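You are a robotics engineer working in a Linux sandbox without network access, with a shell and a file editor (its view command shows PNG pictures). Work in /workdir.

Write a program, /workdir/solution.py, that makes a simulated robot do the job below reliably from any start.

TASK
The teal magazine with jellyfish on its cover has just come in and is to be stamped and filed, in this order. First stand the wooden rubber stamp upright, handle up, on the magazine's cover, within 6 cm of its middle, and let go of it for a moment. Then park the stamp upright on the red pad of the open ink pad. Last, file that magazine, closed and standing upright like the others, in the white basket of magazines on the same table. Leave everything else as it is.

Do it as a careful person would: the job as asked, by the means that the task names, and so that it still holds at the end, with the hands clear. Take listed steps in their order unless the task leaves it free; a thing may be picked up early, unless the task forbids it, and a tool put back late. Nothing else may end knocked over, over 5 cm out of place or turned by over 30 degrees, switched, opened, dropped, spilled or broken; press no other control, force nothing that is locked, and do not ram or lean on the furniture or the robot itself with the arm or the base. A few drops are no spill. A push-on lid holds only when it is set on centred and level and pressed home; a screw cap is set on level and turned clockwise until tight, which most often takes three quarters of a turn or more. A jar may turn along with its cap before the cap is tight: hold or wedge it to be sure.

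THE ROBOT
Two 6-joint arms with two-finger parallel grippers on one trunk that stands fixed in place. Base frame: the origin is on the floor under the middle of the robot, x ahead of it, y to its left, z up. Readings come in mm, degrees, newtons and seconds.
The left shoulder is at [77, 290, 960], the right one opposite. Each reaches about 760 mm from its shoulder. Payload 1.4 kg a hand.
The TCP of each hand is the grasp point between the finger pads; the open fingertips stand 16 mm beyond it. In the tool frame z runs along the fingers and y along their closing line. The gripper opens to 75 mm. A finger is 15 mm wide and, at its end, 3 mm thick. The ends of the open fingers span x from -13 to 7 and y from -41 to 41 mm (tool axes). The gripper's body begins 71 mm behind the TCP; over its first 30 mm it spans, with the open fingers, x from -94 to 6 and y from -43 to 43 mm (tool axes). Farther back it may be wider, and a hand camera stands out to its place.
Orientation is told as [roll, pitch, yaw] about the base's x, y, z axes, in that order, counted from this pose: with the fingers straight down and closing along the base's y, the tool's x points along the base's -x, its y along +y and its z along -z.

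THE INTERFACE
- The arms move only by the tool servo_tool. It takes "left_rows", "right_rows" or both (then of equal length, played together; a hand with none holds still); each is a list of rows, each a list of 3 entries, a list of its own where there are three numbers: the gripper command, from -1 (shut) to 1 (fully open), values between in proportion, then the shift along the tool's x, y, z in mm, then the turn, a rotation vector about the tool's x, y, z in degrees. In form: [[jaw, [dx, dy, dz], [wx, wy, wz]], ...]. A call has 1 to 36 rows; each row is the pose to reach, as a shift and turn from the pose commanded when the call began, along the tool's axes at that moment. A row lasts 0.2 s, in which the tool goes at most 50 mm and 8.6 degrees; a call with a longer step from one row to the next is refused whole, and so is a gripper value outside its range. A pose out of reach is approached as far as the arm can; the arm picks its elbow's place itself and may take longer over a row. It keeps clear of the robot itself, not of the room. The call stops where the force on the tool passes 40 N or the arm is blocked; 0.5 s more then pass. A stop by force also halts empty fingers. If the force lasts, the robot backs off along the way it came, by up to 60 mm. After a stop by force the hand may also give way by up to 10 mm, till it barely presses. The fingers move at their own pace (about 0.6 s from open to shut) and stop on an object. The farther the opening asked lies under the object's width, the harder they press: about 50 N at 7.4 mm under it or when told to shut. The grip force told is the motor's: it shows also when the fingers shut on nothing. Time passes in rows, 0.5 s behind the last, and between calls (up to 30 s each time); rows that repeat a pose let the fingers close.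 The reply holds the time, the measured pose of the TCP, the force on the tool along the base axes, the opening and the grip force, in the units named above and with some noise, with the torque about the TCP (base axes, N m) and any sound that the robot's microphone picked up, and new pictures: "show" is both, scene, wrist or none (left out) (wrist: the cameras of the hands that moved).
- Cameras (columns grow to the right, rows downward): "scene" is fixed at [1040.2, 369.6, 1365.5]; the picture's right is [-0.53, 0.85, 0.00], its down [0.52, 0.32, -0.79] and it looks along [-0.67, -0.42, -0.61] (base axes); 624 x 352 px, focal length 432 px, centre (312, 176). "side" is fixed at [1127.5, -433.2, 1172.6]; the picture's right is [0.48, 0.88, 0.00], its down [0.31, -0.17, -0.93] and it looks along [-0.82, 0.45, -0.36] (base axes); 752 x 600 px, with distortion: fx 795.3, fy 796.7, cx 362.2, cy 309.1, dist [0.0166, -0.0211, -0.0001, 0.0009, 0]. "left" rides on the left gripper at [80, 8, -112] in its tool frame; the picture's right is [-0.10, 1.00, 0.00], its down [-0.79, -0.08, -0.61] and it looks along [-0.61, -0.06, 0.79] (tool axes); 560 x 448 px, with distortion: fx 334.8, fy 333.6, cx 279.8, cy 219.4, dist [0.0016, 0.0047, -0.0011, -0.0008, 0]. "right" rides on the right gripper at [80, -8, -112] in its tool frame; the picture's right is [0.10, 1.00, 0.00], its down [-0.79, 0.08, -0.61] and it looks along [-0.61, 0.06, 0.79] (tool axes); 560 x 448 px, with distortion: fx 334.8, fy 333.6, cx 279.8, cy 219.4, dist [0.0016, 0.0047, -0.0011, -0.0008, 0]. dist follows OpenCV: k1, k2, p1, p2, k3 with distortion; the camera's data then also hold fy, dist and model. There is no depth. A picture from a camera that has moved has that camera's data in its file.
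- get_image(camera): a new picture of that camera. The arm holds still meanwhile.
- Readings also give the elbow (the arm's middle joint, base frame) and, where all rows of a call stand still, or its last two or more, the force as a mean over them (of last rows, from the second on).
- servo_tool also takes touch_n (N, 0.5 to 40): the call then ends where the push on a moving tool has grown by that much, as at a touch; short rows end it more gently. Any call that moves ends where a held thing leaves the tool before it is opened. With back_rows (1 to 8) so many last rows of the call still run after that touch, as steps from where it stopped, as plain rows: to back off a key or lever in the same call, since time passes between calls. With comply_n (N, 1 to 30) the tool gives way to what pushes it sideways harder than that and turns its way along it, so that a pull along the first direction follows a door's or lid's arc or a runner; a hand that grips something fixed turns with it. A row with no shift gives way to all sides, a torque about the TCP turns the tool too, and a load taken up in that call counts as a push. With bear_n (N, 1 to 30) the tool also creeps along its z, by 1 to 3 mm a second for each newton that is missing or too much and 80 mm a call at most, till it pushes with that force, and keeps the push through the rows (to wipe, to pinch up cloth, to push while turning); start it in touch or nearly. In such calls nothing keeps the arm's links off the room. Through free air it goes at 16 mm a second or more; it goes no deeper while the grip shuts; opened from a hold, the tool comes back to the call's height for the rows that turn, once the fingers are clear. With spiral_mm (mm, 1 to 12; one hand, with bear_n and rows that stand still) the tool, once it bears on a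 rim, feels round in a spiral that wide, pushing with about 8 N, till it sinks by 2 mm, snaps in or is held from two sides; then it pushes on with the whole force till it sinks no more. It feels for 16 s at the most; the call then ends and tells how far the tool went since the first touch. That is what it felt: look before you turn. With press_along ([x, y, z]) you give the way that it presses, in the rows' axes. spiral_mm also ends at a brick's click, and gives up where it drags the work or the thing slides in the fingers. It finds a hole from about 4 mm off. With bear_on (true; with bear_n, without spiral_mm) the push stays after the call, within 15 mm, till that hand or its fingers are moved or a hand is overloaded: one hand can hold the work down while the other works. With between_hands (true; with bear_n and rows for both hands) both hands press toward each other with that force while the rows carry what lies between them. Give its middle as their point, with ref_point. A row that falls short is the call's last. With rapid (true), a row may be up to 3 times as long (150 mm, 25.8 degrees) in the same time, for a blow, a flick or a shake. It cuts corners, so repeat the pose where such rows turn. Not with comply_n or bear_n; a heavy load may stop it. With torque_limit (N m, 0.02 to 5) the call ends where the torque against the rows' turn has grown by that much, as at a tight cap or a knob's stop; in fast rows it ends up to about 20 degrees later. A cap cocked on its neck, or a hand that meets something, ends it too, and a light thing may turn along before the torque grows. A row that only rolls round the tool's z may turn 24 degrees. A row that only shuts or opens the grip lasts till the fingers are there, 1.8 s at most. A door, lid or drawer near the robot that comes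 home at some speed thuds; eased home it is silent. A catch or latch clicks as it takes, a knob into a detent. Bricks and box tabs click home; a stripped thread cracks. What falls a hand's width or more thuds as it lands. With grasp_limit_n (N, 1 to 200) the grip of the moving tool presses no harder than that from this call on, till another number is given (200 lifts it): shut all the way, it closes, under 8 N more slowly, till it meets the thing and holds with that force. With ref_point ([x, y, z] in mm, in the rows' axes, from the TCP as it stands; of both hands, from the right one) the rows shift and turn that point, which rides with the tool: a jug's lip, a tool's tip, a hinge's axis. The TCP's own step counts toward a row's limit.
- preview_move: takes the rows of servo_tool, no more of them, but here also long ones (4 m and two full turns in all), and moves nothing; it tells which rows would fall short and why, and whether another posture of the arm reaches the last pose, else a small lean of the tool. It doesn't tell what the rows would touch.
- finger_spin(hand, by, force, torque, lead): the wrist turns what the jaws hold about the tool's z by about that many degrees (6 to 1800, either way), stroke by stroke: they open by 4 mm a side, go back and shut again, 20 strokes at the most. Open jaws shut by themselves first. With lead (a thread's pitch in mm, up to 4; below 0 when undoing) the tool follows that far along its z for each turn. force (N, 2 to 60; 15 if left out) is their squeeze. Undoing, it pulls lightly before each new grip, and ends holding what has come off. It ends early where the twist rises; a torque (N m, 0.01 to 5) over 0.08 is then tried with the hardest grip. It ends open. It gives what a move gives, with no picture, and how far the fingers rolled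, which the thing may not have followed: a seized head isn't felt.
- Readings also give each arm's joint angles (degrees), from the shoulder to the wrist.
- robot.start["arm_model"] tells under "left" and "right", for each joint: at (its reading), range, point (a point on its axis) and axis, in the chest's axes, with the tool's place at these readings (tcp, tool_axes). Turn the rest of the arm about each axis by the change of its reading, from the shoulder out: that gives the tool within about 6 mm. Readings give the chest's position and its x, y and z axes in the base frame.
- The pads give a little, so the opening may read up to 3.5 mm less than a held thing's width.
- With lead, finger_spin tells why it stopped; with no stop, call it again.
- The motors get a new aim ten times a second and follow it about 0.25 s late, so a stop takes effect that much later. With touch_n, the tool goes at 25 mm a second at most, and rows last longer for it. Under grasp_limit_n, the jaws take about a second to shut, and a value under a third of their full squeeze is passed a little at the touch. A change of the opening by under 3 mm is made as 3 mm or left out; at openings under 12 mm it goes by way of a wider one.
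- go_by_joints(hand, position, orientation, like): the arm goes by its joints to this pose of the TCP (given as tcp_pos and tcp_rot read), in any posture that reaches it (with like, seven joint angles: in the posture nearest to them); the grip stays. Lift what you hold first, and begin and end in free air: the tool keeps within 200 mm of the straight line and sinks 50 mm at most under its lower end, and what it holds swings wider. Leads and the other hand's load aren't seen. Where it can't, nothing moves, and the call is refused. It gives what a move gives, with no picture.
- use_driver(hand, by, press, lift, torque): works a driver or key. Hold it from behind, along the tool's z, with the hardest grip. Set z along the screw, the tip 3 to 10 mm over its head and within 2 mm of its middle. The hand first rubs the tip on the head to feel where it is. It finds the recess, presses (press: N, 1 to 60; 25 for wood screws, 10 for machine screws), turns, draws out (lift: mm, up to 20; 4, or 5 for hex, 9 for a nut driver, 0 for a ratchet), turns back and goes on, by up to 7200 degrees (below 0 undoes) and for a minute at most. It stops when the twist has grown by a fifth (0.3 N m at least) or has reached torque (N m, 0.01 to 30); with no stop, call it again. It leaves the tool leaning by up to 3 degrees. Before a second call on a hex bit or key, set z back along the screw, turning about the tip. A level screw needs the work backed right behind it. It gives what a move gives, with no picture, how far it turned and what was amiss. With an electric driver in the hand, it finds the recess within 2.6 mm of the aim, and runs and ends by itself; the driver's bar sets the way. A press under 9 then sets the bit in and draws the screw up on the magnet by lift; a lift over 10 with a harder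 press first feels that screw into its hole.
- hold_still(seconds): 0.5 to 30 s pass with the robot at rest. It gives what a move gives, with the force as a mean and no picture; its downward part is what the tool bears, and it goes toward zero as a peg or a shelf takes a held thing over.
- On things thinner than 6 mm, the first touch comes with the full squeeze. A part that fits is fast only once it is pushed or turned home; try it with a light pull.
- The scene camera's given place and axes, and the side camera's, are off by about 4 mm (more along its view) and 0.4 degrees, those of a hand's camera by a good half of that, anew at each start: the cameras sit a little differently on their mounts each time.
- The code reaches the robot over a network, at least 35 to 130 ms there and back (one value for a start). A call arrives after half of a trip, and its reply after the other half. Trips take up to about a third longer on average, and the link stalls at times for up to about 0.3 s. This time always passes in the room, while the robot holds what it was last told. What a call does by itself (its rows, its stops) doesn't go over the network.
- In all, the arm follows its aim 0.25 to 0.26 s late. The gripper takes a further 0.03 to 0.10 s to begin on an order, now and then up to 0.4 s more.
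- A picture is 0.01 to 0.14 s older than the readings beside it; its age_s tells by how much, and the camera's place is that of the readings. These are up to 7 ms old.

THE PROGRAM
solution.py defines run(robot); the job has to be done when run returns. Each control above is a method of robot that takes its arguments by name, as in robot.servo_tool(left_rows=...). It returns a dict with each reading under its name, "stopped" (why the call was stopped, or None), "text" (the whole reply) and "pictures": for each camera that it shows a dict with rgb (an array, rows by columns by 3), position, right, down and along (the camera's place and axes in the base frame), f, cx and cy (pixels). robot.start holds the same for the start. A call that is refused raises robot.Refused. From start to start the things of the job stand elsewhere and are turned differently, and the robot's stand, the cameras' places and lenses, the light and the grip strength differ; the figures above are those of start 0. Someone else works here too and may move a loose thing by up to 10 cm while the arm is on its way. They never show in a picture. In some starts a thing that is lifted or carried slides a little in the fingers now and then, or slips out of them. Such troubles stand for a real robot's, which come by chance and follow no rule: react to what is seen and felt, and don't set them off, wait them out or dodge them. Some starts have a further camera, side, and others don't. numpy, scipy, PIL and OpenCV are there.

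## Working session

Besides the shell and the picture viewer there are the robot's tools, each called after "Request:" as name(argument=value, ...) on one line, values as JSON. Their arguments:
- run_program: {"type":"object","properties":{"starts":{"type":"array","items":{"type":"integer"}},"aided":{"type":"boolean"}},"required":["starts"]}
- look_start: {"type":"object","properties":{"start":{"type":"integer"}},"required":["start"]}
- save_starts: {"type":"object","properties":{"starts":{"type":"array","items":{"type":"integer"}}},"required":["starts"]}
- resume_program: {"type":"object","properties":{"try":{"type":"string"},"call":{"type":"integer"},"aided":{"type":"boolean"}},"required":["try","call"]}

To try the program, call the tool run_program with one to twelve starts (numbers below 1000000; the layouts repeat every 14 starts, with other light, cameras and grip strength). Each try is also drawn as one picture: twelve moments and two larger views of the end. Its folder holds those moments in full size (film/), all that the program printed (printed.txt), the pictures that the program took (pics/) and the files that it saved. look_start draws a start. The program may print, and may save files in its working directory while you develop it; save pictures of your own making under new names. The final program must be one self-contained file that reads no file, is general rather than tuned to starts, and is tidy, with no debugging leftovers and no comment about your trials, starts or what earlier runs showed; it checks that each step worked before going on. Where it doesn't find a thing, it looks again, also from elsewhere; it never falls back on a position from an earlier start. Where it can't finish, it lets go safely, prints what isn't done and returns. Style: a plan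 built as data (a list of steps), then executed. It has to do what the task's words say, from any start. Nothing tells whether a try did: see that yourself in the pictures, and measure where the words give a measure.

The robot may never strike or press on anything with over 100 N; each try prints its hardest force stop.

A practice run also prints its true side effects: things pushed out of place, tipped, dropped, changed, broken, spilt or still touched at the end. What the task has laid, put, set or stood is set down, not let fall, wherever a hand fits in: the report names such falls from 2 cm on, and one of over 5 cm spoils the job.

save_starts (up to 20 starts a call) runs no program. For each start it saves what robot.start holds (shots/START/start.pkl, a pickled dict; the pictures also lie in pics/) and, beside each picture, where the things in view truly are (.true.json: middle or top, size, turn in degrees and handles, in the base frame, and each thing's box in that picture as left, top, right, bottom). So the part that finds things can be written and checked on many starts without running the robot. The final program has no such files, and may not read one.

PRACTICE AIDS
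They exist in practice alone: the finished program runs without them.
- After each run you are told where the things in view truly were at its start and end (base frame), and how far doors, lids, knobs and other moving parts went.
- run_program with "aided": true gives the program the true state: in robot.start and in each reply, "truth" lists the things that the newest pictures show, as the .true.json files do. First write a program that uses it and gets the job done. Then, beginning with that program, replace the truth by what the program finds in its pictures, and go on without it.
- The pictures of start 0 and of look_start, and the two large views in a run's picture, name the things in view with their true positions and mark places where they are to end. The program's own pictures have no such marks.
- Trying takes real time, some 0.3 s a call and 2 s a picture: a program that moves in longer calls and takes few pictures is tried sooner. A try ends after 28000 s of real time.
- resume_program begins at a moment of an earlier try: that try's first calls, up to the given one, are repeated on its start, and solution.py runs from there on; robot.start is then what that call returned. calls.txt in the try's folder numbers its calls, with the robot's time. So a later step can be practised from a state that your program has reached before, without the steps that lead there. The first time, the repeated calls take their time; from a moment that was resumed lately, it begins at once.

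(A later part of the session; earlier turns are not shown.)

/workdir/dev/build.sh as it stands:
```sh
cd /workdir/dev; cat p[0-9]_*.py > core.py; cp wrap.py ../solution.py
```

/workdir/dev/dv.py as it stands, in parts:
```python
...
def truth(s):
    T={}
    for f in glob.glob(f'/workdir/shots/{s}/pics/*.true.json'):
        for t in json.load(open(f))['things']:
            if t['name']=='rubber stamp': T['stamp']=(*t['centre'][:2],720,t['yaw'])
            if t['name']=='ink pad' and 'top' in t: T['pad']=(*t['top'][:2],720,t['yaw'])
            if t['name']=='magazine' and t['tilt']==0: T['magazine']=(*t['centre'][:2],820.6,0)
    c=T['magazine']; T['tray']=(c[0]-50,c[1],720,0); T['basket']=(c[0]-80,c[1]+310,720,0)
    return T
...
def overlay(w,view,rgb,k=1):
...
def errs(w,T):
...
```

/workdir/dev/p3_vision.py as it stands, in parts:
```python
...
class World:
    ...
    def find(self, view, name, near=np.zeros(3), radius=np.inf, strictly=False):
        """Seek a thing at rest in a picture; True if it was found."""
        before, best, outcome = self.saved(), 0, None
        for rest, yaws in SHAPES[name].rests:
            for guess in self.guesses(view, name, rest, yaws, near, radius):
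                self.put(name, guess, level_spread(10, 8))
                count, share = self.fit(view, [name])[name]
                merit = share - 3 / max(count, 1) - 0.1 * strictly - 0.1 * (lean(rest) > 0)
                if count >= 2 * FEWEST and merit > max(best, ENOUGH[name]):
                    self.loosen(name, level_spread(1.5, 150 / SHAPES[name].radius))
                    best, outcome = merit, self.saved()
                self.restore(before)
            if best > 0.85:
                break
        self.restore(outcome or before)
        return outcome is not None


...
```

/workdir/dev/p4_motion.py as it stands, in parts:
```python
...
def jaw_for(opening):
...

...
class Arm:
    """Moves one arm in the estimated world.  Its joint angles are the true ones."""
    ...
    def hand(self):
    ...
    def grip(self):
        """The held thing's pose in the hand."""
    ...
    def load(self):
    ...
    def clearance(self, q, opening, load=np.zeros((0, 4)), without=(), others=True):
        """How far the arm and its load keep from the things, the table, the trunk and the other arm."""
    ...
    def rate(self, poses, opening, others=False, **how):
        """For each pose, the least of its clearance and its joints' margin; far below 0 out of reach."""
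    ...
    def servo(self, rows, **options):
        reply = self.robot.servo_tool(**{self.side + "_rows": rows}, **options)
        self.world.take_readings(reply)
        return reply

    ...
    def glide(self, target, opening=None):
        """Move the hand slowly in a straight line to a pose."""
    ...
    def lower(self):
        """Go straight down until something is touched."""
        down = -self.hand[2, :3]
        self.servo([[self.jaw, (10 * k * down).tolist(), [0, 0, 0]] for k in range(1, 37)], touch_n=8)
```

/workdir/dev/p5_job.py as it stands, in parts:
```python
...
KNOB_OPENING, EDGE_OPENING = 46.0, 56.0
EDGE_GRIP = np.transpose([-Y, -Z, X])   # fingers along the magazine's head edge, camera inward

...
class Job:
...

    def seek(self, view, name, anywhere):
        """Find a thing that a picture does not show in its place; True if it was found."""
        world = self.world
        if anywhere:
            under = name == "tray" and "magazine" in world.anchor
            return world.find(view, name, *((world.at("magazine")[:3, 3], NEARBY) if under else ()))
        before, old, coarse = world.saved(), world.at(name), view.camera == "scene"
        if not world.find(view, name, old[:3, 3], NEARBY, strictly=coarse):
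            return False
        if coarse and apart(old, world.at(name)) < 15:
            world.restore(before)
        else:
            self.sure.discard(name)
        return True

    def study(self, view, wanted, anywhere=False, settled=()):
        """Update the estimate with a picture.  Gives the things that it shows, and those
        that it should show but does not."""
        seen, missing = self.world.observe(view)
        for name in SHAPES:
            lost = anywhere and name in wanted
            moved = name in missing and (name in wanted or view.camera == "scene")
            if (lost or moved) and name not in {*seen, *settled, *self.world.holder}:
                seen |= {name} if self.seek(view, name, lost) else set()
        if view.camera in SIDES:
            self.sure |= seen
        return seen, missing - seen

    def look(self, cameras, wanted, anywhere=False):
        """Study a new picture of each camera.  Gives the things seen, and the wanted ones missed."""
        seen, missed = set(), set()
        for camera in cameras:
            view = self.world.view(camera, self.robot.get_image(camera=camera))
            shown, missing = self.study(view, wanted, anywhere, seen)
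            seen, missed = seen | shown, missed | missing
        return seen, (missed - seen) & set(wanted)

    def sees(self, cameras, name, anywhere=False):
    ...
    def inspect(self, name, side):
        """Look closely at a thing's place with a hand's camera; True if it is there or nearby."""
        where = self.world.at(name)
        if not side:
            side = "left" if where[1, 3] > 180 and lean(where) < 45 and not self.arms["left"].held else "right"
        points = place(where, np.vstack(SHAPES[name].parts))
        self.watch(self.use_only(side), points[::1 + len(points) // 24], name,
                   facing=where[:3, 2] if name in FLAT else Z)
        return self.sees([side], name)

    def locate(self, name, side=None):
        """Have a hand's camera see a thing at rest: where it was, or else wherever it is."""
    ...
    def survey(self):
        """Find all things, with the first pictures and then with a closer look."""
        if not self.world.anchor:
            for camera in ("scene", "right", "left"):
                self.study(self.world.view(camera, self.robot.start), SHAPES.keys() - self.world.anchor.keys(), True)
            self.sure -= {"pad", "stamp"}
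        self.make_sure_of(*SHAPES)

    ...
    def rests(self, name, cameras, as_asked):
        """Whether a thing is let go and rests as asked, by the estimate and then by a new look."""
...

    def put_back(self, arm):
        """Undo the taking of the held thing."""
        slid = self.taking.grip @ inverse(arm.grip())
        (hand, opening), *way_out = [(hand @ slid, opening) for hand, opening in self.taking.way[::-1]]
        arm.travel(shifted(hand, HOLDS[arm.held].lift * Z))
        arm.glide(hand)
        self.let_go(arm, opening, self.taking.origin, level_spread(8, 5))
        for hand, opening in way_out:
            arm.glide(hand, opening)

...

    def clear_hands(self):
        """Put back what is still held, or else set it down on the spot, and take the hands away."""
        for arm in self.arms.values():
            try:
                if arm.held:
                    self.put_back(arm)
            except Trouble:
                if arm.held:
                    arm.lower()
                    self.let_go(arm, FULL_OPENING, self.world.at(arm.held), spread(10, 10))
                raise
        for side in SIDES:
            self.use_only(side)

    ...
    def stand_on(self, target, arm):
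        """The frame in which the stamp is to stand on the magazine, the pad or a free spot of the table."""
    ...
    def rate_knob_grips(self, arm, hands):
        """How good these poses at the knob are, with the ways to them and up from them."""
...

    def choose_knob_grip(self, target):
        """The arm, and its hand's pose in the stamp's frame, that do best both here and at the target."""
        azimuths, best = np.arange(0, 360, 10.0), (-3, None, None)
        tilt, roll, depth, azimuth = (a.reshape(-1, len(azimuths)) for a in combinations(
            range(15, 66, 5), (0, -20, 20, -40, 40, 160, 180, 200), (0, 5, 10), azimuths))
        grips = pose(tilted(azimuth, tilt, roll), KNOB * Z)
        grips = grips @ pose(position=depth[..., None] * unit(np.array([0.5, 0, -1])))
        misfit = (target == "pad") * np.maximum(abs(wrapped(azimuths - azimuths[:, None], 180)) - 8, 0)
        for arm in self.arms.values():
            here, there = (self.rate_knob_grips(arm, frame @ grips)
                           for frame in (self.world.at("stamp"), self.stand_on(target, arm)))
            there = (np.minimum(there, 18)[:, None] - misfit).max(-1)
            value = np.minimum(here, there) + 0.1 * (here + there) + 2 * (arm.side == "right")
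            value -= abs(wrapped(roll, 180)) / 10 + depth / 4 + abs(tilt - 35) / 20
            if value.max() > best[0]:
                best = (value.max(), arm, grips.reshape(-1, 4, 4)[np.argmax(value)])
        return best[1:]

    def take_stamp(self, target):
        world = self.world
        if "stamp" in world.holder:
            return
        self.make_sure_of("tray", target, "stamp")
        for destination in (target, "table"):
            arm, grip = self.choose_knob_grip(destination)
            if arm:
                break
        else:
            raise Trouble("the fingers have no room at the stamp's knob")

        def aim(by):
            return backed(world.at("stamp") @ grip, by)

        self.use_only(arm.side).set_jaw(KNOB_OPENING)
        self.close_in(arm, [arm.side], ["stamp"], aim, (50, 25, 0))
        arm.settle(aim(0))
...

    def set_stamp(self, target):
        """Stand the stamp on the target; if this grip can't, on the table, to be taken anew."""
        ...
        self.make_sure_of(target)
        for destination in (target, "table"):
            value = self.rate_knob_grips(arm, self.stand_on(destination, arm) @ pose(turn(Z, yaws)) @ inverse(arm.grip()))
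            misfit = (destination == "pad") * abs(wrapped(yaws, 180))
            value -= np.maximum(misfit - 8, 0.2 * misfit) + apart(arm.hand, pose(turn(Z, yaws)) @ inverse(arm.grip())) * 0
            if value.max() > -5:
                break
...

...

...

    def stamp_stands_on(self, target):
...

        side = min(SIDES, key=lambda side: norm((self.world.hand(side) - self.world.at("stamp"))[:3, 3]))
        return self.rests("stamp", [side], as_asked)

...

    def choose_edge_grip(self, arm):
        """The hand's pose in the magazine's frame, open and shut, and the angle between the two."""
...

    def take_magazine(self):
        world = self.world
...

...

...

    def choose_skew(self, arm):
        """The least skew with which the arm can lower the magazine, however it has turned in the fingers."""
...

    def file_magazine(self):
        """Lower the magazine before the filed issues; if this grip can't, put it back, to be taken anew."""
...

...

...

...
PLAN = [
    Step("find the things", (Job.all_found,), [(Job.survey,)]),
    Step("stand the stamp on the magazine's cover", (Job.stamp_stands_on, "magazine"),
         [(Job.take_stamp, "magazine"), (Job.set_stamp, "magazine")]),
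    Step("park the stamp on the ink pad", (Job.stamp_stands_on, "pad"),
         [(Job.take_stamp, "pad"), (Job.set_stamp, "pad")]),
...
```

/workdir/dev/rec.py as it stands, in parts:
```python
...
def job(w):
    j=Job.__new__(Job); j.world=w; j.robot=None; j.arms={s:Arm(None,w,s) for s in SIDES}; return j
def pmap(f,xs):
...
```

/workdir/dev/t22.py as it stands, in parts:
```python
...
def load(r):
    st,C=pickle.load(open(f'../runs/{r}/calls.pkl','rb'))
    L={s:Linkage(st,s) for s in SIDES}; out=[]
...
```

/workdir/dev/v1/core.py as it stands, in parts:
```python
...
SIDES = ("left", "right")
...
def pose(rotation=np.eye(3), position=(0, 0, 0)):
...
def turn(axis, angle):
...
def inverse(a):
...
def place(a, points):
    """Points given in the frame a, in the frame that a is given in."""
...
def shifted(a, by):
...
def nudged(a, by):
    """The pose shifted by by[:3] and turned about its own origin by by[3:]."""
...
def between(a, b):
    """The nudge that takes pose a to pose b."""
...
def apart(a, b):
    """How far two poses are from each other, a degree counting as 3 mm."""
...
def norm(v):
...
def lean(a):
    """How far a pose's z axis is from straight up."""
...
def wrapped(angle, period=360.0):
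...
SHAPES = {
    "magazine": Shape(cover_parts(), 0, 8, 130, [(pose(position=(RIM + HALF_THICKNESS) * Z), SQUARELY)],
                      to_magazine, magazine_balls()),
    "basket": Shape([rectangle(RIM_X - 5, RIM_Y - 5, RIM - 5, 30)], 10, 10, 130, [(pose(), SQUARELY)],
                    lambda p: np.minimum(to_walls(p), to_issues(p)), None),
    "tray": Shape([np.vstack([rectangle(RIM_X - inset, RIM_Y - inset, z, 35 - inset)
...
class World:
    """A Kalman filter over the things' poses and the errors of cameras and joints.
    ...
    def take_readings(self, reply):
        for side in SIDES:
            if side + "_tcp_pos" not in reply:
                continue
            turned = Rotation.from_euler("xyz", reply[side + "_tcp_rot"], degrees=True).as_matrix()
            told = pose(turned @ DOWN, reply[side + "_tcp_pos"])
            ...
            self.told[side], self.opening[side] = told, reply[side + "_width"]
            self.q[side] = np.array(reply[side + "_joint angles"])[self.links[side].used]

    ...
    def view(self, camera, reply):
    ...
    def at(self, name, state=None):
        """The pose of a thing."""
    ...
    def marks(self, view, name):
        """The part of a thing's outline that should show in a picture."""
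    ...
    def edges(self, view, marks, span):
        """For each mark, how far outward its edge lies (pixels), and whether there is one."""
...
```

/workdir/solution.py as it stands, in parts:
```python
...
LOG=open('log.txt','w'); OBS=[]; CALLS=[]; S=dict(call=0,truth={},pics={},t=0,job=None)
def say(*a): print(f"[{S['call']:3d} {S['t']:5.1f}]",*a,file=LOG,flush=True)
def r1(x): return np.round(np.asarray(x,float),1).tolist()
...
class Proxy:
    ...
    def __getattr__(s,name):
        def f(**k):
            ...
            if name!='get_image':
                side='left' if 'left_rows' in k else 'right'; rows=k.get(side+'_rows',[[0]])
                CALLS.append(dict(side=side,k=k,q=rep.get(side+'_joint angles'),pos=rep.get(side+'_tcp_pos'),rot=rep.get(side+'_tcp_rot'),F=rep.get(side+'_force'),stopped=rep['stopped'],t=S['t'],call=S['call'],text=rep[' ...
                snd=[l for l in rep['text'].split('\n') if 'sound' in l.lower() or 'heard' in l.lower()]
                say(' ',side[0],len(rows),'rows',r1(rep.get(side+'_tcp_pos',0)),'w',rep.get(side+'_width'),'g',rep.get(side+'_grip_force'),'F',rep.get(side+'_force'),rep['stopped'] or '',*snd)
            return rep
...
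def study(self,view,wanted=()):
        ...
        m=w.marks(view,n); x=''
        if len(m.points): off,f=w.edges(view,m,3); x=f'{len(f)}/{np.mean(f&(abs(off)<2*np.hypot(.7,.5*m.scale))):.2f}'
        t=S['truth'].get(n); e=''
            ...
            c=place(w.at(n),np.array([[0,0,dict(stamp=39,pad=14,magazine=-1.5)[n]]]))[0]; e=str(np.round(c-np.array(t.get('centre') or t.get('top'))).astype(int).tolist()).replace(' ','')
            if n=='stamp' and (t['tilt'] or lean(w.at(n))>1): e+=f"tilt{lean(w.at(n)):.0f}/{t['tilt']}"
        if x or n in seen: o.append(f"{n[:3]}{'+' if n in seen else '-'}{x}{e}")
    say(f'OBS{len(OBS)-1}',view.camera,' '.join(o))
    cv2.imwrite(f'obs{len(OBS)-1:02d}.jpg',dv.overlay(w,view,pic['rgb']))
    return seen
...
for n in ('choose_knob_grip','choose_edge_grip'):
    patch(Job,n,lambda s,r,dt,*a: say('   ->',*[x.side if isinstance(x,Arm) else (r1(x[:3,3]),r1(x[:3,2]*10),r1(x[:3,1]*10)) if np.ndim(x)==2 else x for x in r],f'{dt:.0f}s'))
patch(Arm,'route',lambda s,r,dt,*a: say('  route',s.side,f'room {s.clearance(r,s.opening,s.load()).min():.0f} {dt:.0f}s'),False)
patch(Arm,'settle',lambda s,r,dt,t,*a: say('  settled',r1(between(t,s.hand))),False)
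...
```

```bash
cd /workdir/dev && python3 - <<'E'
def sub(f,a,b):
    s=open(f).read(); assert s.count(a)==1,(f,a,s.count(a)); open(f,'w').write(s.replace(a,b))
sub('p5_job.py','''            value = self.rate_knob_grips(arm, self.stand_on(destination, arm) @ pose(turn(Z, yaws)) @ inverse(arm.grip()))
            misfit = (destination == "pad") * abs(wrapped(yaws, 180))
            value -= np.maximum(misfit - 8, 0.2 * misfit) + apart(arm.hand, pose(turn(Z, yaws)) @ inverse(arm.grip())) * 0
''','''            hands = self.stand_on(destination, arm) @ pose(turn(Z, yaws)) @ inverse(arm.grip())
            misfit = (destination == "pad") * abs(wrapped(yaws, 180))
            value = self.rate_knob_grips(arm, hands) - np.maximum(misfit - 8, 0.2 * misfit)
''')
sub('p5_job.py','return self.rests("stamp", [side], as_asked)','return self.rests("stamp", [side, "scene"], as_asked)')
sub('p4_motion.py','''        """Go straight down until something is touched."""
        down = -self.hand[2, :3]
        self.servo([[self.jaw, (10 * k * down).tolist(), [0, 0, 0]] for k in range(1, 37)], touch_n=8)
''','''        """Go straight down until the load is on whatever lies under it."""
        poses = shifted(self.hand, -np.arange(0, 400, 3)[:, None] * Z)
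        self.glide(poses[np.argmax(self.rate(poses[1:], self.opening, load=self.load()) < -2)])
''')
E
cat > wrap.py <<'E'
# development wrapper: logs calls and observations of dev/core.py, injects faults listed in dev/inject.py
import sys,pickle,time,traceback,os
sys.path.insert(0,'/workdir/dev')
import core
from core import *
import dv
LOG=open('log.txt','w'); OBS=[]; CALLS=[]; S=dict(call=0,truth={},pics={},t=0,job=None,phase='',n=0)
def say(*a): print(f"[{S['call']:3d} {S['t']:5.1f}]",*a,file=LOG,flush=True)
def r1(x): return np.round(np.asarray(x,float),1).tolist()
def pop_injection():
    import fcntl
    with open('/workdir/dev/inject.txt','a+') as f:
        fcntl.flock(f,fcntl.LOCK_EX); f.seek(0); L=f.read().split('\n')
        f.seek(0); f.truncate(); f.write('\n'.join(L[1:]))
    return eval(L[0]) if L and L[0].strip() else []
INJ=pop_injection(); say('inject',INJ)
def due(kind):
    for i in INJ:
        if i[0]==kind and i[1]==S['phase'] and i[2]==S['n']: INJ.remove(i); say('INJECT',i); return i
def take_truth(rep):
    S['truth']={}
    for t in rep.get('truth') or []:
        if t['name']=='rubber stamp': S['truth']['stamp']=t
        if t['name']=='ink pad' and 'top' in t: S['truth']['pad']=t
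        if t['name']=='magazine' and t.get('centre') and (t['centre'][1]<150 or 'mag' in S and norm(np.array(t['centre'])-S['mag'])<14): S['truth']['magazine']=t
    S['raw']=rep.get('truth')
class Proxy:
    def __init__(s,robot): s._r=robot; s.start=robot.start; s.Refused=robot.Refused; take_truth(robot.start); S['pics'].update(robot.start['pictures'])
    def __getattr__(s,name):
        def f(**k):
            if name=='servo_tool':
                S['n']+=1; side='left' if 'left_rows' in k else 'right'
                i=due('move')      # ('move',phase,n,name,dx,dy,yaw): the estimate is displaced
                if i: w=S['job'].world; w.anchor[i[3]]=nudged(w.anchor[i[3]],np.array([i[4],i[5],0,0,0,i[6]],float))
                i=due('drop')      # ('drop',phase,n,share,opening): fingers open for a moment
                if i:
                    rows=k[side+'_rows']; a=int(i[3]*len(rows)); r=[[x[0],x[1],x[2]] for x in rows[:a+1]]
                    k={**k,side+'_rows':(r+[[jaw_for(i[4]),r[-1][1],r[-1][2]]]*4+[[-1,r[-1][1],r[-1][2]]]*5)[:36]}
                if due('refuse'): raise s.Refused('injected')
            rep=getattr(s._r,name)(**k); S['call']+=1; S['t']=rep.get('t',S['t'])
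            if rep.get('pictures'): S['pics'].update(rep['pictures']); take_truth(rep)
            if name!='get_image':
                side='left' if 'left_rows' in k else 'right'; rows=k.get(side+'_rows',[[0]])
                CALLS.append(dict(side=side,k=k,q=rep.get(side+'_joint angles'),pos=rep.get(side+'_tcp_pos'),rot=rep.get(side+'_tcp_rot'),F=rep.get(side+'_force'),stopped=rep['stopped'],t=S['t'],call=S['call'],text=rep['text'] if rep['stopped'] else ''))
                snd=[l for l in rep['text'].split('\n') if 'sound' in l.lower() or 'heard' in l.lower()]
                say(f"  #{S['n']}",side[0],len(rows),'rows',r1(rep.get(side+'_tcp_pos',0)),'w',rep.get(side+'_width'),'g',rep.get(side+'_grip_force'),'F',rep.get(side+'_force'),rep['stopped'] or '',*snd)
            return rep
        return f
def patch(cls,name,after=None,show=True,phase=False):
    old=getattr(cls,name)
    @functools.wraps(old)
    def f(self,*a,**k):
        words=[x for x in a if isinstance(x,str)]
        if cls is Job: S['job']=self
        if show: say(name,*words)
        if phase: S['phase']=' '.join([name]+words); S['n']=0
        t0=time.process_time(); r=old(self,*a,**k)
        if after: after(self,r,time.process_time()-t0,*a)
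        return r
    setattr(cls,name,f); return f
_study=Job.study
def study(self,view,wanted,anywhere=False,settled=()):
    w=self.world; pic=S['pics'][view.camera]
    if 'magazine' in w.anchor: S['mag']=w.at('magazine')[:3,3]
    rec=dict(world=pickle.dumps(w),camera=view.camera,wanted=list(wanted),anywhere=anywhere,pic={**pic,'rgb':cv2.imencode('.png',pic['rgb'])[1]},truth=S['raw'],call=S['call'])
    seen,missing=_study(self,view,wanted,anywhere,settled); OBS.append(rec); o=[]
    for n in w.anchor:
        m=w.marks(view,n); x=''
        if len(m.points): off,f=w.edges(view,m,3); x=f'{len(f)}/{np.mean(f&(abs(off)<2*np.hypot(.7,.5*m.scale))):.2f}'
        t=S['truth'].get(n); e=''
        if t and n in seen:
            c=place(w.at(n),np.array([[0,0,dict(stamp=39,pad=14,magazine=-1.5)[n]]]))[0]; e=str(np.round(c-np.array(t.get('centre') or t.get('top'))).astype(int).tolist()).replace(' ','')
            if n=='stamp' and (t['tilt'] or lean(w.at(n))>1): e+=f"tilt{lean(w.at(n)):.0f}/{t['tilt']}"
        if x or n in seen: o.append(f"{n[:3]}{'+' if n in seen else '!' if n in missing else '-'}{x}{e}")
    say(f'OBS{len(OBS)-1}',view.camera,' '.join(o))
    cv2.imwrite(f'obs{len(OBS)-1:02d}.jpg',dv.overlay(w,view,pic['rgb']))
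    return seen,missing
Job.study=study
for n in ('survey','take_stamp','set_stamp','take_magazine','file_magazine','clear_hands'): patch(Job,n,phase=True)
for n in ('locate','recover','put_back'): patch(Job,n)
patch(Job,'seek',lambda s,r,dt,v,n,a: say('  SEEK',v.camera,n,'anywhere'*a,r,r and r1(s.world.at(n)[:3,3]),r and round(float(lean(s.world.at(n)))),f'{dt:.0f}s'),False)
for n in ('choose_knob_grip','choose_edge_grip'):
    patch(Job,n,lambda s,r,dt,*a: say('   choose_->',*[x.side if isinstance(x,Arm) else (r1(x[:3,3]),r1(x[:3,2]*10),r1(x[:3,1]*10)) if np.ndim(x)==2 else x for x in r],f'{dt:.0f}s'))
patch(Job,'choose_skew',lambda s,r,dt,*a: r!=0 and r!=S.get('skew') and (say('  skew',r),S.update(skew=r)),False)
patch(Arm,'route',lambda s,r,dt,*a: say('  route',s.side,f'room {s.clearance(r,s.opening,s.load()).min():.0f} {dt:.0f}s'),False)
patch(Arm,'settle',lambda s,r,dt,t,*a: say('  settled',r1(between(t,s.hand))),False)
def relink(x): return (getattr(Job,x[0].__name__),*x[1:])
core.PLAN[:]=[s._replace(actions=[relink(a) for a in s.actions],check=relink(s.check)) for s in core.PLAN]
def _print(*a): say('PRINT',*a); print(*a)
core.print=_print
def run(robot):
    try: core.run(Proxy(robot)); say('END')
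    except Exception: say(traceback.format_exc()); print(traceback.format_exc()[-400:])
    finally: pickle.dump(OBS,open('obs.pkl','wb')); pickle.dump(({k:v for k,v in robot.start.items() if k!='pictures'},CALLS),open('calls.pkl','wb'))
E
: > inject.txt; sh build.sh
python3 - <<'E'
s=open('/workdir/dev/rec.py').read()
s=s.replace("j.arms={s:Arm(None,w,s) for s in SIDES}; return j","j.arms={s:Arm(None,w,s) for s in SIDES}; j.sure=set(); j.doubted=set(); return j")
open('/workdir/dev/rec.py','w').write(s)
E
cat > t10.py <<'E'
from dv import *
import rec
def f(s):
    st=load(s); T=truth(s); t0=time.time(); w=World(st); j=rec.job(w); out=[]
    for cam in ('scene','right','left'):
        seen,missing=j.study(w.view(cam,st),SHAPES.keys()-w.anchor.keys(),True)
        out.append(' '.join(x[:2] for x in sorted(seen))+''.join(' -'+x[:2] for x in missing))
    return [f'{s:6d} {errs(w,T)} L{lean(w.at("stamp")) if "stamp" in w.anchor else -1:.0f} {len(out[0].split())} {out[1]} / {out[2]} {time.time()-t0:.0f}s']
print('\n'.join(rec.pmap(f,list(map(int,sys.argv[1:])))))
E
export OPENBLAS_NUM_THREADS=1; python3 t10.py $(seq 0 27) 1000 1001 54321 777777 999999 31337
```

```text
     0 mag  -12  -7  0 -0.1|bas  -11  -8  0 -0.4|tra  -12  -9  1  0.0|pad  -14  -8  0  0.4|sta  -12  -7  1  2.6 L0 5 ba ma pa st tr / ba ma st tr 9s
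     1 mag    2  -4  0  0.2|bas   -0  -4  1  0.0|tra    2  -4  1  0.5|pad    1  -4  1  0.3|sta    2  -5  1  0.4 L0 5 ba ma pa st tr / ba ma st tr 10s
     2 mag    6  -1 -2  0.0|bas    5   0 -1 -0.1|tra    6  -0 -1  0.9|pad    6  -1 -1  0.2|sta    5  -2 -2  0.1 L0 5 ba ma pa st tr / ba ma st tr 8s
     3 mag    3   1  1 -0.2|bas    2   3  1 -0.5|tra    3   1  2 -0.3|pad    1   2  1  0.4|sta    2   2  2 -4.6 L0 5 ba ma pa st tr / ba ma pa st tr 8s
     4 mag    1  -6  0 -0.0|bas    0  -6  0 -0.0|tra    3  -6  1  0.3|pad    0  -7  0  0.3|sta    1  -6  0  1.5 L0 5 ba ma pa st tr / ba ma st tr 7s
     5 mag   -6   2 -1  0.8|bas   -9   2 -1  0.3|tra   -6   2 -1  1.4|pad   -7   0 -1  0.9|sta   -8  -1 -1 -1.1 L0 5 ba ma pa tr / ba ma st tr 7s
     6 mag   -8  -2 -1  0.4|bas  -11  -0 -0  0.5|tra   -8  -3  0  0.7|pad   -6  -4 -0  0.9|sta  -12 -11 35 63.7 L109 5 ma pa tr -ba -st / ba ma tr -st 10s
     7 mag    0  -1 -2  0.5|bas   -3  -0 -1  0.4|tra   -0  -2 -1  0.3|pad   -1  -2 -1  0.6|sta   -2  -2 -1  1.2 L0 5 ba ma pa st tr / ba ma pa st tr 7s
     8 mag    3   1  0  0.3|bas    0   3  1  0.5|tra    4  -0  1  0.6|pad    3   0  1  1.3|sta    2  -0  1  1.0 L0 4 ba ma pa st tr / ba ma st tr 8s
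     9 mag    2   1  1  0.2|bas   -1   1  1  0.6|tra    3  -1  1  0.1|pad    2   0  1  0.4|sta    1  -0  1  4.1 L0 5 ba ma pa st tr / ba ma st tr 7s
    10 mag    6  -7 -1  0.6|bas    1  -6 -1  1.0|tra    6  -7 -0  0.8|pad    7  -8 -1  1.0|sta    4  -7 -1  2.1 L0 5 ba ma pa st tr / ba 7s
    11 mag    5  -3 -1  0.2|bas    1  -1 -0  0.4|tra    2  -3 -0  2.2|pad    5  -4 -1  0.5|sta    3  -4 -1  0.4 L0 5 ba ma pa st -tr / ba ma st tr 8s
    12 mag   -1   6  0  0.0|bas   -1   8  1 -0.4|tra    1   6  1  0.7|pad   -1   6  1  0.4|sta   -0   4  1  0.7 L0 4 ba ma pa st tr / ba ma pa st tr 11s
    13 mag   -4   2 -1 -0.0|bas   -6   5 -0  0.1|tra   -4   2 -0  0.2|pad   -7   4 -0  0.1|sta   -4   3 -0  0.7 L0 5 ba ma pa st tr / ba ma st tr 8s
    14 mag   -1  -1 -0  0.2|bas   -3  -1  0  0.4|tra   -1  -1  0  1.3|pad    0  -1 -0  0.2|sta   -2  -1  0  3.2 L0 5 ba ma pa st tr / ba ma st tr 7s
    15 mag   -1  -1 -0  0.2|bas   -1   1  0  0.1|tra    0  -1  0  0.1|pad   -0   0  0  0.1|sta    0  -1  0 -0.3 L0 5 ba ma pa st tr / ba ma st tr 8s
    16 mag    2   4  1  0.0|bas    1   5  1  0.5|tra    3   4  1  0.7|pad    2   3  1 -0.2|sta    1   3  1  0.2 L0 5 ba ma pa st tr / ba ma st tr 7s
    17 mag    3   1 -0 -0.0|bas    1   3  0  0.2|tra    2   1  1  0.1|pad    1   1  0  0.8|sta    2   1  0 -2.2 L0 5 ba ma pa st tr / ba ma st tr 7s
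    18 mag    3   4 -0  0.3|bas    0   5 -0  0.2|tra    2   4  0  1.0|pad    3   4 -0  0.5|sta    1   3 -0  1.1 L0 5 ba ma pa st tr / ba ma st tr 7s
    19 mag   -6   6 -1  0.4|bas   -9   8 -0  0.3|tra   -5   5 -0  0.5|pad   -7   5 -0  1.3|sta   -8   5 -0 -0.9 L0 4 ba ma pa st tr / ba ma pa st tr 12s
    20 mag   -1  -0  0  0.2|bas   -3   1  1  0.4|tra    0  -1  1  0.3|pad   -1  -0  1  0.3|sta   -2  -2  1  1.4 L0 5 ma pa st tr -ba / ba ma st tr 9s
    21 mag   -4   7 -2  0.6|bas   -8   7 -2  0.6|tra   -4   5 -2  0.2|pad   -6   6 -2  0.7|sta   -7   6 -2  1.2 L0 5 ba ma pa st tr / ba ma pa st tr 7s
    22 mag   -3  -1 -1  0.1|bas   -6  -1 -1  0.4|tra   -7  -9 -1 -4.8|pad   -4  -0 -1  1.0|sta   -4  -2 -0  1.9 L0 5 ba ma pa st tr / ba ma st -tr 7s
    23 mag    2  -0 -1 -0.1|bas    1   2 -0  0.0|tra    1  -1  0  0.7|pad    1  -0 -1  0.4|sta    1   1 -1  0.7 L0 5 ba ma pa st tr / ba ma st tr 6s
    24 mag    1  -5 -0  0.3|bas   -2  -5  0  0.1|tra    0  -7  0  0.7|pad    0  -6 -0  0.8|sta   -2  -6 -0  2.3 L0 5 ba ma pa st tr / ba ma st tr 7s
    25 mag   -4  -2  1  0.1|bas   -7   1  1  0.1|tra   -3  -5  1 -1.3|pad   -3  -4  1  0.9|sta   -5  -3  1  0.1 L0 5 ba ma pa st tr / ba ma st tr 7s
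    26 mag   -2   2 -1  0.1|bas   -3   4 -1  0.1|tra   -2   1 -1  0.6|pad   -3   0 -1  1.0|sta  -41   4 34 71.0 L109 5 ba ma pa tr -st / ba ma pa tr -st 10s
    27 mag    3   0 -1 -0.1|bas    1   1 -1  0.3|tra    3   0 -0  0.0|pad    0   3 -1  0.0|sta    3   0 -1  0.3 L0 5 ba ma pa st tr / ba ma st tr 7s
  1000 mag   -1  -6 -1  0.5|bas   -4  -5 -0  0.4|tra   -1  -6 -0  0.6|pad    1  -6 -1  0.6|sta   -1  -7 -1 -0.8 L0 5 ba ma pa st tr / ba ma st tr 7s
  1001 mag    2   0  0  0.9|bas   -3   1  1  1.3|tra    3  -2  1  0.1|pad    3  -0  1  1.6|sta   -0  -0  1  1.5 L0 5 ba ma pa st tr / ba ma st 8s
 54321 mag    2  -3  1 -0.3|bas    0  -1  1  0.2|tra    2  -2  2  0.5|pad    0  -3  1 -0.0|sta   -4  -2  1 60.7 L0 5 ma pa tr -st / ba ma tr -st 8s
777777 mag    0  -1  0  0.4|bas   -2  -1  1  0.8|tra    0  -2  1  0.3|pad   -1  -2  1  0.7|sta   -2  -1  0 42.7 L0 5 ba ma pa st tr / ba ma pa tr -st 8s
999999 mag    1  -1 -0  0.3|bas   -3   0  0  0.4|tra    0  -2  0 -0.0|pad   -1  -1  0  0.7|sta   -1  -1  0  1.3 L0 5 ba ma pa st tr / ba ma pa st tr 6s
 31337 mag    1  -0 -1 -0.1|bas   -0   2 -1  0.4|tra    1  -0 -1  0.7|pad   -2  -2 -1  1.2|sta    0  -0 -1 -0.9 L0 5 ba ma pa tr / ba ma pa st tr 6s
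```

```bash
cd /workdir/dev && python3 - <<'E'
def sub(f,a,b):
    s=open(f).read(); assert s.count(a)==1,(f,a,s.count(a)); open(f,'w').write(s.replace(a,b))
sub('p3_vision.py','''            if best > 0.85:
''','''            if best > 0.85 * (view.camera in SIDES):    # only a close view tells fallen from upright
''')
sub('p5_job.py','''    def seek(self, view, name, anywhere):
        """Find a thing that a picture does not show in its place; True if it was found."""''','''    def picture(self, camera):
        return self.world.view(camera, self.robot.get_image(camera=camera))

    def seek(self, view, name, anywhere=False):
        """Find a thing anew in a picture, near its place or anywhere; True if it was found."""''')
sub('p5_job.py','''            lost = anywhere and name in wanted
''','''            lost = name in wanted and (anywhere or name not in self.world.anchor)
''')
sub('p5_job.py','''            view = self.world.view(camera, self.robot.get_image(camera=camera))
            shown, missing = self.study(view, wanted, anywhere, seen)
''','''            shown, missing = self.study(self.picture(camera), wanted, anywhere, seen)
''')
sub('p5_job.py','''        return self.sees([side], name)

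    def locate''','''        view = self.picture(side)
        if name == "stamp":             # its knob fits at any turn, so all turns are compared
            self.seek(view, name)
        return name in self.study(view, [name])[0]

    def locate''')
sub('p5_job.py','''                self.study(self.world.view(camera, self.robot.start), SHAPES.keys() - self.world.anchor.keys(), True)
''','''                self.study(self.world.view(camera, self.robot.start), SHAPES.keys() - self.sure)
''')
sub('t10.py','SHAPES.keys()-w.anchor.keys(),True','SHAPES.keys()-j.sure')
sub('wrap.py',"lambda s,r,dt,v,n,a: say('  SEEK'","lambda s,r,dt,v,n,a=False: say('  SEEK'")
E
sh build.sh; export OPENBLAS_NUM_THREADS=1; python3 t10.py 5 6 8 11 12 19 20 22 26 1001 54321 777777 31337
```

```text
     5 mag   -6   2 -1  0.8|bas   -9   2 -1  0.3|tra   -6   2 -1  1.4|pad   -7   0 -1  0.9|sta   -8  -1 -1 -1.1 L0 5 ba ma pa tr / ba ma st tr 7s
     6 mag   -7  -1 -1  0.4|bas  -11   2 -0  0.4|tra   -7  -1  0  0.6|pad   -6  -2 -0  0.9|sta   -8  -2 -0  0.8 L0 5 ma pa st tr -ba / ba ma st tr 11s
     8 mag    3   1  0  0.3|bas    0   3  1  0.5|tra    4  -0  1  0.6|pad    3   0  1  1.3|sta    2  -0  1  1.0 L0 4 ba ma pa st tr / ba ma st tr 8s
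    11 mag    6  -4 -0  0.1|bas    2  -2 -0  0.6|tra    9  -7 -0 -0.4|pad    5  -5 -0  0.4|sta    5  -5 -0  0.5 L0 5 ba ma pa st tr / ba ma st tr 9s
    12 mag   -1   6  0  0.0|bas   -1   8  1 -0.4|tra    1   6  1  0.7|pad   -1   6  1  0.4|sta   -0   4  1  0.7 L0 4 ba ma pa st tr / ba ma pa st tr 9s
    19 mag   -6   6 -1  0.4|bas   -9   8 -0  0.3|tra   -5   5 -0  0.5|pad   -7   5 -0  1.3|sta   -8   5 -0 -0.9 L0 4 ba ma pa st tr / ba ma pa st tr 11s
    20 mag   -1  -0  0  0.2|bas   -3   1  1  0.4|tra   -0  -1  1  0.4|pad   -1  -0  1  0.4|sta   -2  -2  1  0.2 L0 5 ma pa st tr -ba / ba ma st tr 8s
    22 mag   -3  -1 -1  0.1|bas   -6  -1 -1  0.4|tra   -7  -9 -1 -4.8|pad   -4  -0 -1  1.0|sta   -4  -2 -0  1.9 L0 5 ba ma pa st tr / ba ma st -tr 7s
    26 mag   -1   2 -1  0.0|bas   -2   3 -1  0.2|tra   -1   1 -1  0.3|pad   -2   1 -1  0.7|sta   -1  -0 -1 -0.2 L0 5 ba ma pa st tr / ba ma pa st tr 8s
  1001 mag    2   0  0  0.9|bas   -3   1  1  1.3|tra    3  -2  1  0.1|pad    3  -0  1  1.6|sta   -0  -0  1  1.5 L0 5 ba ma pa st tr / ba ma st 7s
 54321 mag    2  -3  1 -0.3|bas    0  -0  1  0.1|tra    2  -2  2  0.5|pad    0  -2  1 -0.1|sta    1  -3  1  1.1 L0 5 ma pa st tr / ba ma st tr 8s
777777 mag    0  -1  0  0.4|bas   -2  -1  1  0.8|tra    0  -2  1  0.3|pad   -1  -2  1  0.7|sta   -2  -1  0 42.7 L0 5 ba ma pa st tr / ba ma pa tr -st 7s
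 31337 mag    1  -0 -1 -0.1|bas   -0   2 -1  0.4|tra    1  -0 -1  0.7|pad   -2  -2 -1  1.2|sta    0  -0 -1 -0.9 L0 5 ba ma pa tr / ba ma pa st tr 7s
```

Request:
run_program(starts=[10,26,17,12], aided=true)

```text
start 10: the program ran to its end; ended at 288 s after 110 calls; force stops 0; side effects: none; picture: runs/009_start10/film.png
truly, at the start (base frame, mm): rubber stamp middle [445.0, 70.0, 759.0], turned 154.0 degrees; magazine middle [560.0, -110.0, 819.0], turned 0.0 degrees; ink pad top [436.0, -299.0, 734.0], turned -88.0 degrees; magazine middle [481.0, 282.0, 858.0], turned 0.0 degrees; front half of issue one middle [481.0, 280.0, 858.0], turned to -0.0 degrees (shut 0.0, open 178.0); magazine middle [491.0, 278.0, 863.0], turned 0.0 degrees; magazine middle [480.0, 267.0, 860.0], turned 0.0 degrees; magazine middle [481.0, 272.0, 856.0], turned 0.0 degrees; front half of issue two middle [491.0, 275.0, 864.0], turned to -0.0 degrees (shut 0.0, open 178.0); magazine middle [476.0, 258.0, 864.0], turned 0.0 degrees; front half of issue four middle [480.0, 265.0, 861.0], turned to -0.0 degrees (shut 0.0, open 178.0); front half of issue three middle [481.0, 269.0, 856.0], turned to -0.0 degrees (shut 0.0, open 178.0); front half of issue six middle [476.0, 255.0, 865.0], turned to -0.0 degrees (shut 0.0, open 178.0); magazine middle [479.0, 261.0, 853.0], turned 0.0 degrees; front half of issue five middle [479.0, 259.0, 854.0], turned to -0.0 degrees (shut 0.0, open 178.0); magazine middle [477.0, 248.0, 862.0], turned 0.0 degrees
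truly, at the end (base frame, mm): rubber stamp middle [442.0, -299.0, 773.0], turned 93.0 degrees; magazine middle [478.0, 195.0, 855.0], turned 0.0 degrees; ink pad top [436.0, -299.0, 734.0], turned -88.0 degrees; magazine middle [481.0, 282.0, 858.0], turned 0.0 degrees; front half of issue one middle [481.0, 280.0, 858.0], turned to -0.0 degrees (shut 0.0, open 178.0); magazine middle [476.0, 258.0, 864.0], turned 0.0 degrees; front half of issue six middle [476.0, 256.0, 865.0], turned to -0.0 degrees (shut 0.0, open 178.0); magazine middle [480.0, 268.0, 860.0], turned 0.0 degrees; magazine middle [491.0, 278.0, 863.0], turned 0.0 degrees; front half of issue four middle [480.0, 265.0, 861.0], turned to -0.0 degrees (shut 0.0, open 178.0); front half of issue two middle [491.0, 276.0, 864.0], turned to -0.0 degrees (shut 0.0, open 178.0); magazine middle [481.0, 272.0, 856.0], turned 0.0 degrees; front half of issue three middle [481.0, 269.0, 856.0], turned to -0.0 degrees (shut 0.0, open 178.0); magazine middle [477.0, 248.0, 862.0], turned 0.0 degrees; front half of issue eight middle [477.0, 245.0, 862.0], turned to -0.0 degrees (shut 0.0, open 178.0); magazine middle [479.0, 262.0, 853.0], turned 0.0 degrees
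truly, parts that move: front half of issue one turns from 0 (shut) to 178 (open) degrees: -0 at the start, -0 to -0 on the way, -0 at the end; front half of issue two turns from 0 (shut) to 178 (open) degrees: -0 at the start, -0 to -0 on the way, -0 at the end; front half of issue four turns from 0 (shut) to 178 (open) degrees: -0 at the start, -0 to -0 on the way, -0 at the end; front half of issue three turns from 0 (shut) to 178 (open) degrees: -0 at the start, -0 to -0 on the way, -0 at the end; front half of issue six turns from 0 (shut) to 178 (open) degrees: -0 at the start, -0 to -0 on the way, -0 at the end; front half of issue five turns from 0 (shut) to 178 (open) degrees: -0 at the start, -0 to -0 on the way, -0 at the end; front half of issue eight turns from 0 (shut) to 178 (open) degrees: -0 at the start, -0 to -0 on the way, -0 at the end; front half of issue fourteen turns from 0 (shut) to 178 (open) degrees: -0 at the start, -0 to -0 on the way, -0 at the end

start 26: the program ran to its end; ended at 345 s after 124 calls; force stops 0; side effects: none; picture: runs/009_start26/film.png
truly, at the start (base frame, mm): rubber stamp middle [393.0, -12.0, 759.0], turned 96.0 degrees; magazine middle [610.0, -10.0, 819.0], turned 0.0 degrees; ink pad top [488.0, -231.0, 734.0], turned -131.0 degrees; front half of issue thirteen middle [532.0, 301.0, 857.0], turned to -0.0 degrees (shut 0.0, open 178.0); magazine middle [532.0, 304.0, 856.0], turned 0.0 degrees; front half of issue twelve middle [537.0, 313.0, 858.0], turned to -0.0 degrees (shut 0.0, open 178.0); front half of issue eleven middle [529.0, 324.0, 859.0], turned to -0.0 degrees (shut 0.0, open 178.0); magazine middle [537.0, 315.0, 857.0], turned 0.0 degrees; magazine middle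 [529.0, 326.0, 858.0], turned 0.0 degrees; front half of issue ten middle [533.0, 335.0, 860.0], turned to -0.0 degrees (shut 0.0, open 178.0); magazine middle [533.0, 337.0, 859.0], turned 0.0 degrees; front half of issue eight middle [527.0, 345.0, 862.0], turned to -0.0 degrees (shut 0.0, open 178.0); plastic basket middle [560.0, -10.0, 769.0], turned 0.0 degrees; front half of issue nine middle [532.0, 339.0, 855.0], turned to -0.0 degrees (shut 0.0, open 178.0); magazine middle [527.0, 348.0, 862.0], turned 0.0 degrees; ink pad middle [515.0, -255.0, 728.0], turned -131.0 degrees
truly, at the end (base frame, mm): rubber stamp middle [488.0, -231.0, 773.0], turned -131.0 degrees; magazine middle [525.0, 297.0, 856.0], turned 0.0 degrees; ink pad top [488.0, -231.0, 734.0], turned -131.0 degrees; magazine middle [526.0, 358.0, 864.0], turned 0.0 degrees; front half of issue six middle [526.0, 356.0, 865.0], turned to -0.0 degrees (shut 0.0, open 178.0); magazine middle [527.0, 348.0, 862.0], turned 0.0 degrees; front half of issue eight middle [527.0, 345.0, 862.0], turned to -0.0 degrees (shut 0.0, open 178.0); front half of issue four middle [530.0, 365.0, 861.0], turned to -0.0 degrees (shut 0.0, open 178.0); magazine middle [530.0, 368.0, 860.0], turned 0.0 degrees; front half of issue three middle [531.0, 369.0, 856.0], turned to -0.0 degrees (shut 0.0, open 178.0); magazine middle [531.0, 372.0, 856.0], turned 0.0 degrees; front half of issue two middle [541.0, 376.0, 864.0], turned to -0.0 degrees (shut 0.0, open 178.0); magazine middle [541.0, 378.0, 863.0], turned 0.0 degrees; magazine middle [529.0, 362.0, 853.0], turned 0.0 degrees; front half of issue five middle [529.0, 359.0, 854.0], turned to -0.0 degrees (shut 0.0, open 178.0); magazine middle [531.0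, 352.0, 857.0], turned 0.0 degrees
truly, parts that move: front half of issue thirteen turns from 0 (shut) to 178 (open) degrees: -0 at the start, -0 to -0 on the way, -0 at the end; front half of issue twelve turns from 0 (shut) to 178 (open) degrees: -0 at the start, -0 to -0 on the way, -0 at the end; front half of issue eleven turns from 0 (shut) to 178 (open) degrees: -0 at the start, -0 to -0 on the way, -0 at the end; front half of issue ten turns from 0 (shut) to 178 (open) degrees: -0 at the start, -0 to -0 on the way, -0 at the end; front half of issue eight turns from 0 (shut) to 178 (open) degrees: -0 at the start, -0 to -0 on the way, -0 at the end; front half of issue nine turns from 0 (shut) to 178 (open) degrees: -0 at the start, -0 to -0 on the way, -0 at the end; front half of issue six turns from 0 (shut) to 178 (open) degrees: -0 at the start, -0 to -0 on the way, -0 at the end; front half of issue four turns from 0 (shut) to 178 (open) degrees: -0 at the start, -0 to -0 on the way, -0 at the end
Trouble in trying to file the magazine in the white basket: the basket is not where it was.

start 17: the program ran to its end; ended at 319 s after 118 calls; force stops 0; side effects: none; picture: runs/009_start17/film.png
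truly, at the start (base frame, mm): rubber stamp middle [331.0, 27.0, 759.0], turned -77.0 degrees; magazine middle [560.0, -60.0, 819.0], turned 0.0 degrees; ink pad top [392.0, -294.0, 734.0], turned -162.0 degrees; front half of issue thirteen middle [482.0, 251.0, 857.0], turned to -0.0 degrees (shut 0.0, open 178.0); magazine middle [482.0, 254.0, 856.0], turned 0.0 degrees; front half of issue twelve middle [487.0, 263.0, 858.0], turned to -0.0 degrees (shut 0.0, open 178.0); front half of issue eleven middle [479.0, 274.0, 859.0], turned to -0.0 degrees (shut 0.0, open 178.0); magazine middle [487.0, 265.0, 857.0], turned 0.0 degrees; magazine middle [479.0, 276.0, 858.0], turned 0.0 degrees; front half of issue ten middle [483.0, 285.0, 860.0], turned to -0.0 degrees (shut 0.0, open 178.0); magazine middle [483.0, 287.0, 859.0], turned 0.0 degrees; front half of issue eight middle [477.0, 295.0, 862.0], turned to -0.0 degrees (shut 0.0, open 178.0); magazine middle [477.0, 298.0, 862.0], turned 0.0 degrees; front half of issue nine middle [482.0, 289.0, 855.0], turned to -0.0 degrees (shut 0.0, open 178.0); magazine middle [482.0, 292.0, 855.0], turned 0.0 degrees; front half of issue six middle [476.0, 305.0, 865.0], turned to -0.0 degrees (shut 0.0, open 178.0)
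truly, at the end (base frame, mm): rubber stamp middle [397.0, -294.0, 773.0], turned 18.0 degrees; magazine middle [477.0, 245.0, 855.0], turned 0.0 degrees; ink pad top [392.0, -294.0, 734.0], turned -162.0 degrees; magazine middle [476.0, 308.0, 864.0], turned 0.0 degrees; front half of issue six middle [476.0, 306.0, 865.0], turned to -0.0 degrees (shut 0.0, open 178.0); magazine middle [480.0, 318.0, 860.0], turned 0.0 degrees; front half of issue four middle [480.0, 315.0, 861.0], turned to -0.0 degrees (shut 0.0, open 178.0); magazine middle [491.0, 328.0, 863.0], turned 0.0 degrees; front half of issue two middle [491.0, 326.0, 864.0], turned to -0.0 degrees (shut 0.0, open 178.0); magazine middle [477.0, 298.0, 862.0], turned 0.0 degrees; magazine middle [481.0, 322.0, 856.0], turned 0.0 degrees; front half of issue eight middle [477.0, 295.0, 862.0], turned to -0.0 degrees (shut 0.0, open 178.0); front half of issue three middle [481.0, 319.0, 856.0], turned to -0.0 degrees (shut 0.0, open 178.0); magazine middle [479.0, 312.0, 853.0], turned 0.0 degrees; front half of issue five middle [479.0, 309.0, 854.0], turned to -0.0 degrees (shut 0.0, open 178.0); magazine middle [481.0, 302.0, 857.0], turned 0.0 degrees
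truly, parts that move: front half of issue thirteen turns from 0 (shut) to 178 (open) degrees: -0 at the start, -0 to -0 on the way, -0 at the end; front half of issue twelve turns from 0 (shut) to 178 (open) degrees: -0 at the start, -0 to -0 on the way, -0 at the end; front half of issue eleven turns from 0 (shut) to 178 (open) degrees: -0 at the start, -0 to -0 on the way, -0 at the end; front half of issue ten turns from 0 (shut) to 178 (open) degrees: -0 at the start, -0 to -0 on the way, -0 at the end; front half of issue eight turns from 0 (shut) to 178 (open) degrees: -0 at the start, -0 to -0 on the way, -0 at the end; front half of issue nine turns from 0 (shut) to 178 (open) degrees: -0 at the start, -0 to -0 on the way, -0 at the end; front half of issue six turns from 0 (shut) to 178 (open) degrees: -0 at the start, -0 to -0 on the way, -0 at the end; front half of issue one turns from 0 (shut) to 178 (open) degrees: -0 at the start, -0 to -0 on the way, -0 at the end

start 12: the program ran to its end; ended at 320 s after 116 calls; force stops 0; side effects: none; picture: runs/009_start12/film.png
truly, at the start (base frame, mm): rubber stamp middle [393.0, -12.0, 759.0], turned 96.0 degrees; magazine middle [610.0, -10.0, 819.0], turned 0.0 degrees; ink pad top [488.0, -231.0, 734.0], turned -131.0 degrees; white plastic basket top [530.0, 300.0, 723.0], turned 0.0 degrees; front half of issue thirteen middle [532.0, 301.0, 857.0], turned to -0.0 degrees (shut 0.0, open 178.0); magazine middle [532.0, 304.0, 856.0], turned 0.0 degrees; front half of issue twelve middle [537.0, 313.0, 858.0], turned to -0.0 degrees (shut 0.0, open 178.0); front half of issue eleven middle [529.0, 324.0, 859.0], turned to -0.0 degrees (shut 0.0, open 178.0); magazine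 middle [537.0, 315.0, 857.0], turned 0.0 degrees; magazine middle [529.0, 326.0, 858.0], turned 0.0 degrees; front half of issue ten middle [533.0, 335.0, 860.0], turned to -0.0 degrees (shut 0.0, open 178.0); front half of issue eight middle [527.0, 345.0, 862.0], turned to -0.0 degrees (shut 0.0, open 178.0); magazine middle [533.0, 337.0, 859.0], turned 0.0 degrees; magazine middle [527.0, 348.0, 862.0], turned 0.0 degrees; front half of issue nine middle [532.0, 339.0, 855.0], turned to -0.0 degrees (shut 0.0, open 178.0); magazine middle [532.0, 342.0, 855.0], turned 0.0 degrees
truly, at the end (base frame, mm): rubber stamp middle [491.0, -232.0, 773.0], turned -131.0 degrees; magazine middle [532.0, 296.0, 855.0], turned 0.0 degrees; ink pad top [488.0, -231.0, 734.0], turned -131.0 degrees; magazine middle [526.0, 358.0, 864.0], turned 0.0 degrees; front half of issue six middle [526.0, 356.0, 865.0], turned to -0.0 degrees (shut 0.0, open 178.0); magazine middle [527.0, 348.0, 862.0], turned 0.0 degrees; front half of issue eight middle [527.0, 345.0, 862.0], turned to -0.0 degrees (shut 0.0, open 178.0); front half of issue four middle [530.0, 365.0, 861.0], turned to -0.0 degrees (shut 0.0, open 178.0); magazine middle [530.0, 368.0, 860.0], turned 0.0 degrees; front half of issue one middle [531.0, 380.0, 858.0], turned to -0.0 degrees (shut 0.0, open 178.0); magazine middle [531.0, 382.0, 858.0], turned 0.0 degrees; front half of issue three middle [531.0, 369.0, 856.0], turned to -0.0 degrees (shut 0.0, open 178.0); magazine middle [531.0, 372.0, 856.0], turned 0.0 degrees; front half of issue two middle [541.0, 376.0, 864.0], turned to -0.0 degrees (shut 0.0, open 178.0); magazine middle [541.0, 378.0, 863.0], turned 0.0 degrees; magazine middle [529.0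, 362.0, 853.0], turned 0.0 degrees
truly, parts that move: front half of issue thirteen turns from 0 (shut) to 178 (open) degrees: -0 at the start, -0 to -0 on the way, -0 at the end; front half of issue twelve turns from 0 (shut) to 178 (open) degrees: -0 at the start, -0 to -0 on the way, -0 at the end; front half of issue eleven turns from 0 (shut) to 178 (open) degrees: -0 at the start, -0 to -0 on the way, -0 at the end; front half of issue ten turns from 0 (shut) to 178 (open) degrees: -0 at the start, -0 to -0 on the way, -0 at the end; front half of issue eight turns from 0 (shut) to 178 (open) degrees: -0 at the start, -0 to -0 on the way, -0 at the end; front half of issue nine turns from 0 (shut) to 178 (open) degrees: -0 at the start, -0 to -0 on the way, -0 at the end; front half of issue six turns from 0 (shut) to 178 (open) degrees: -0 at the start, -0 to -0 on the way, -0 at the end; front half of issue four turns from 0 (shut) to 178 (open) degrees: -0 at the start, -0 to -0 on the way, -0 at the end
```

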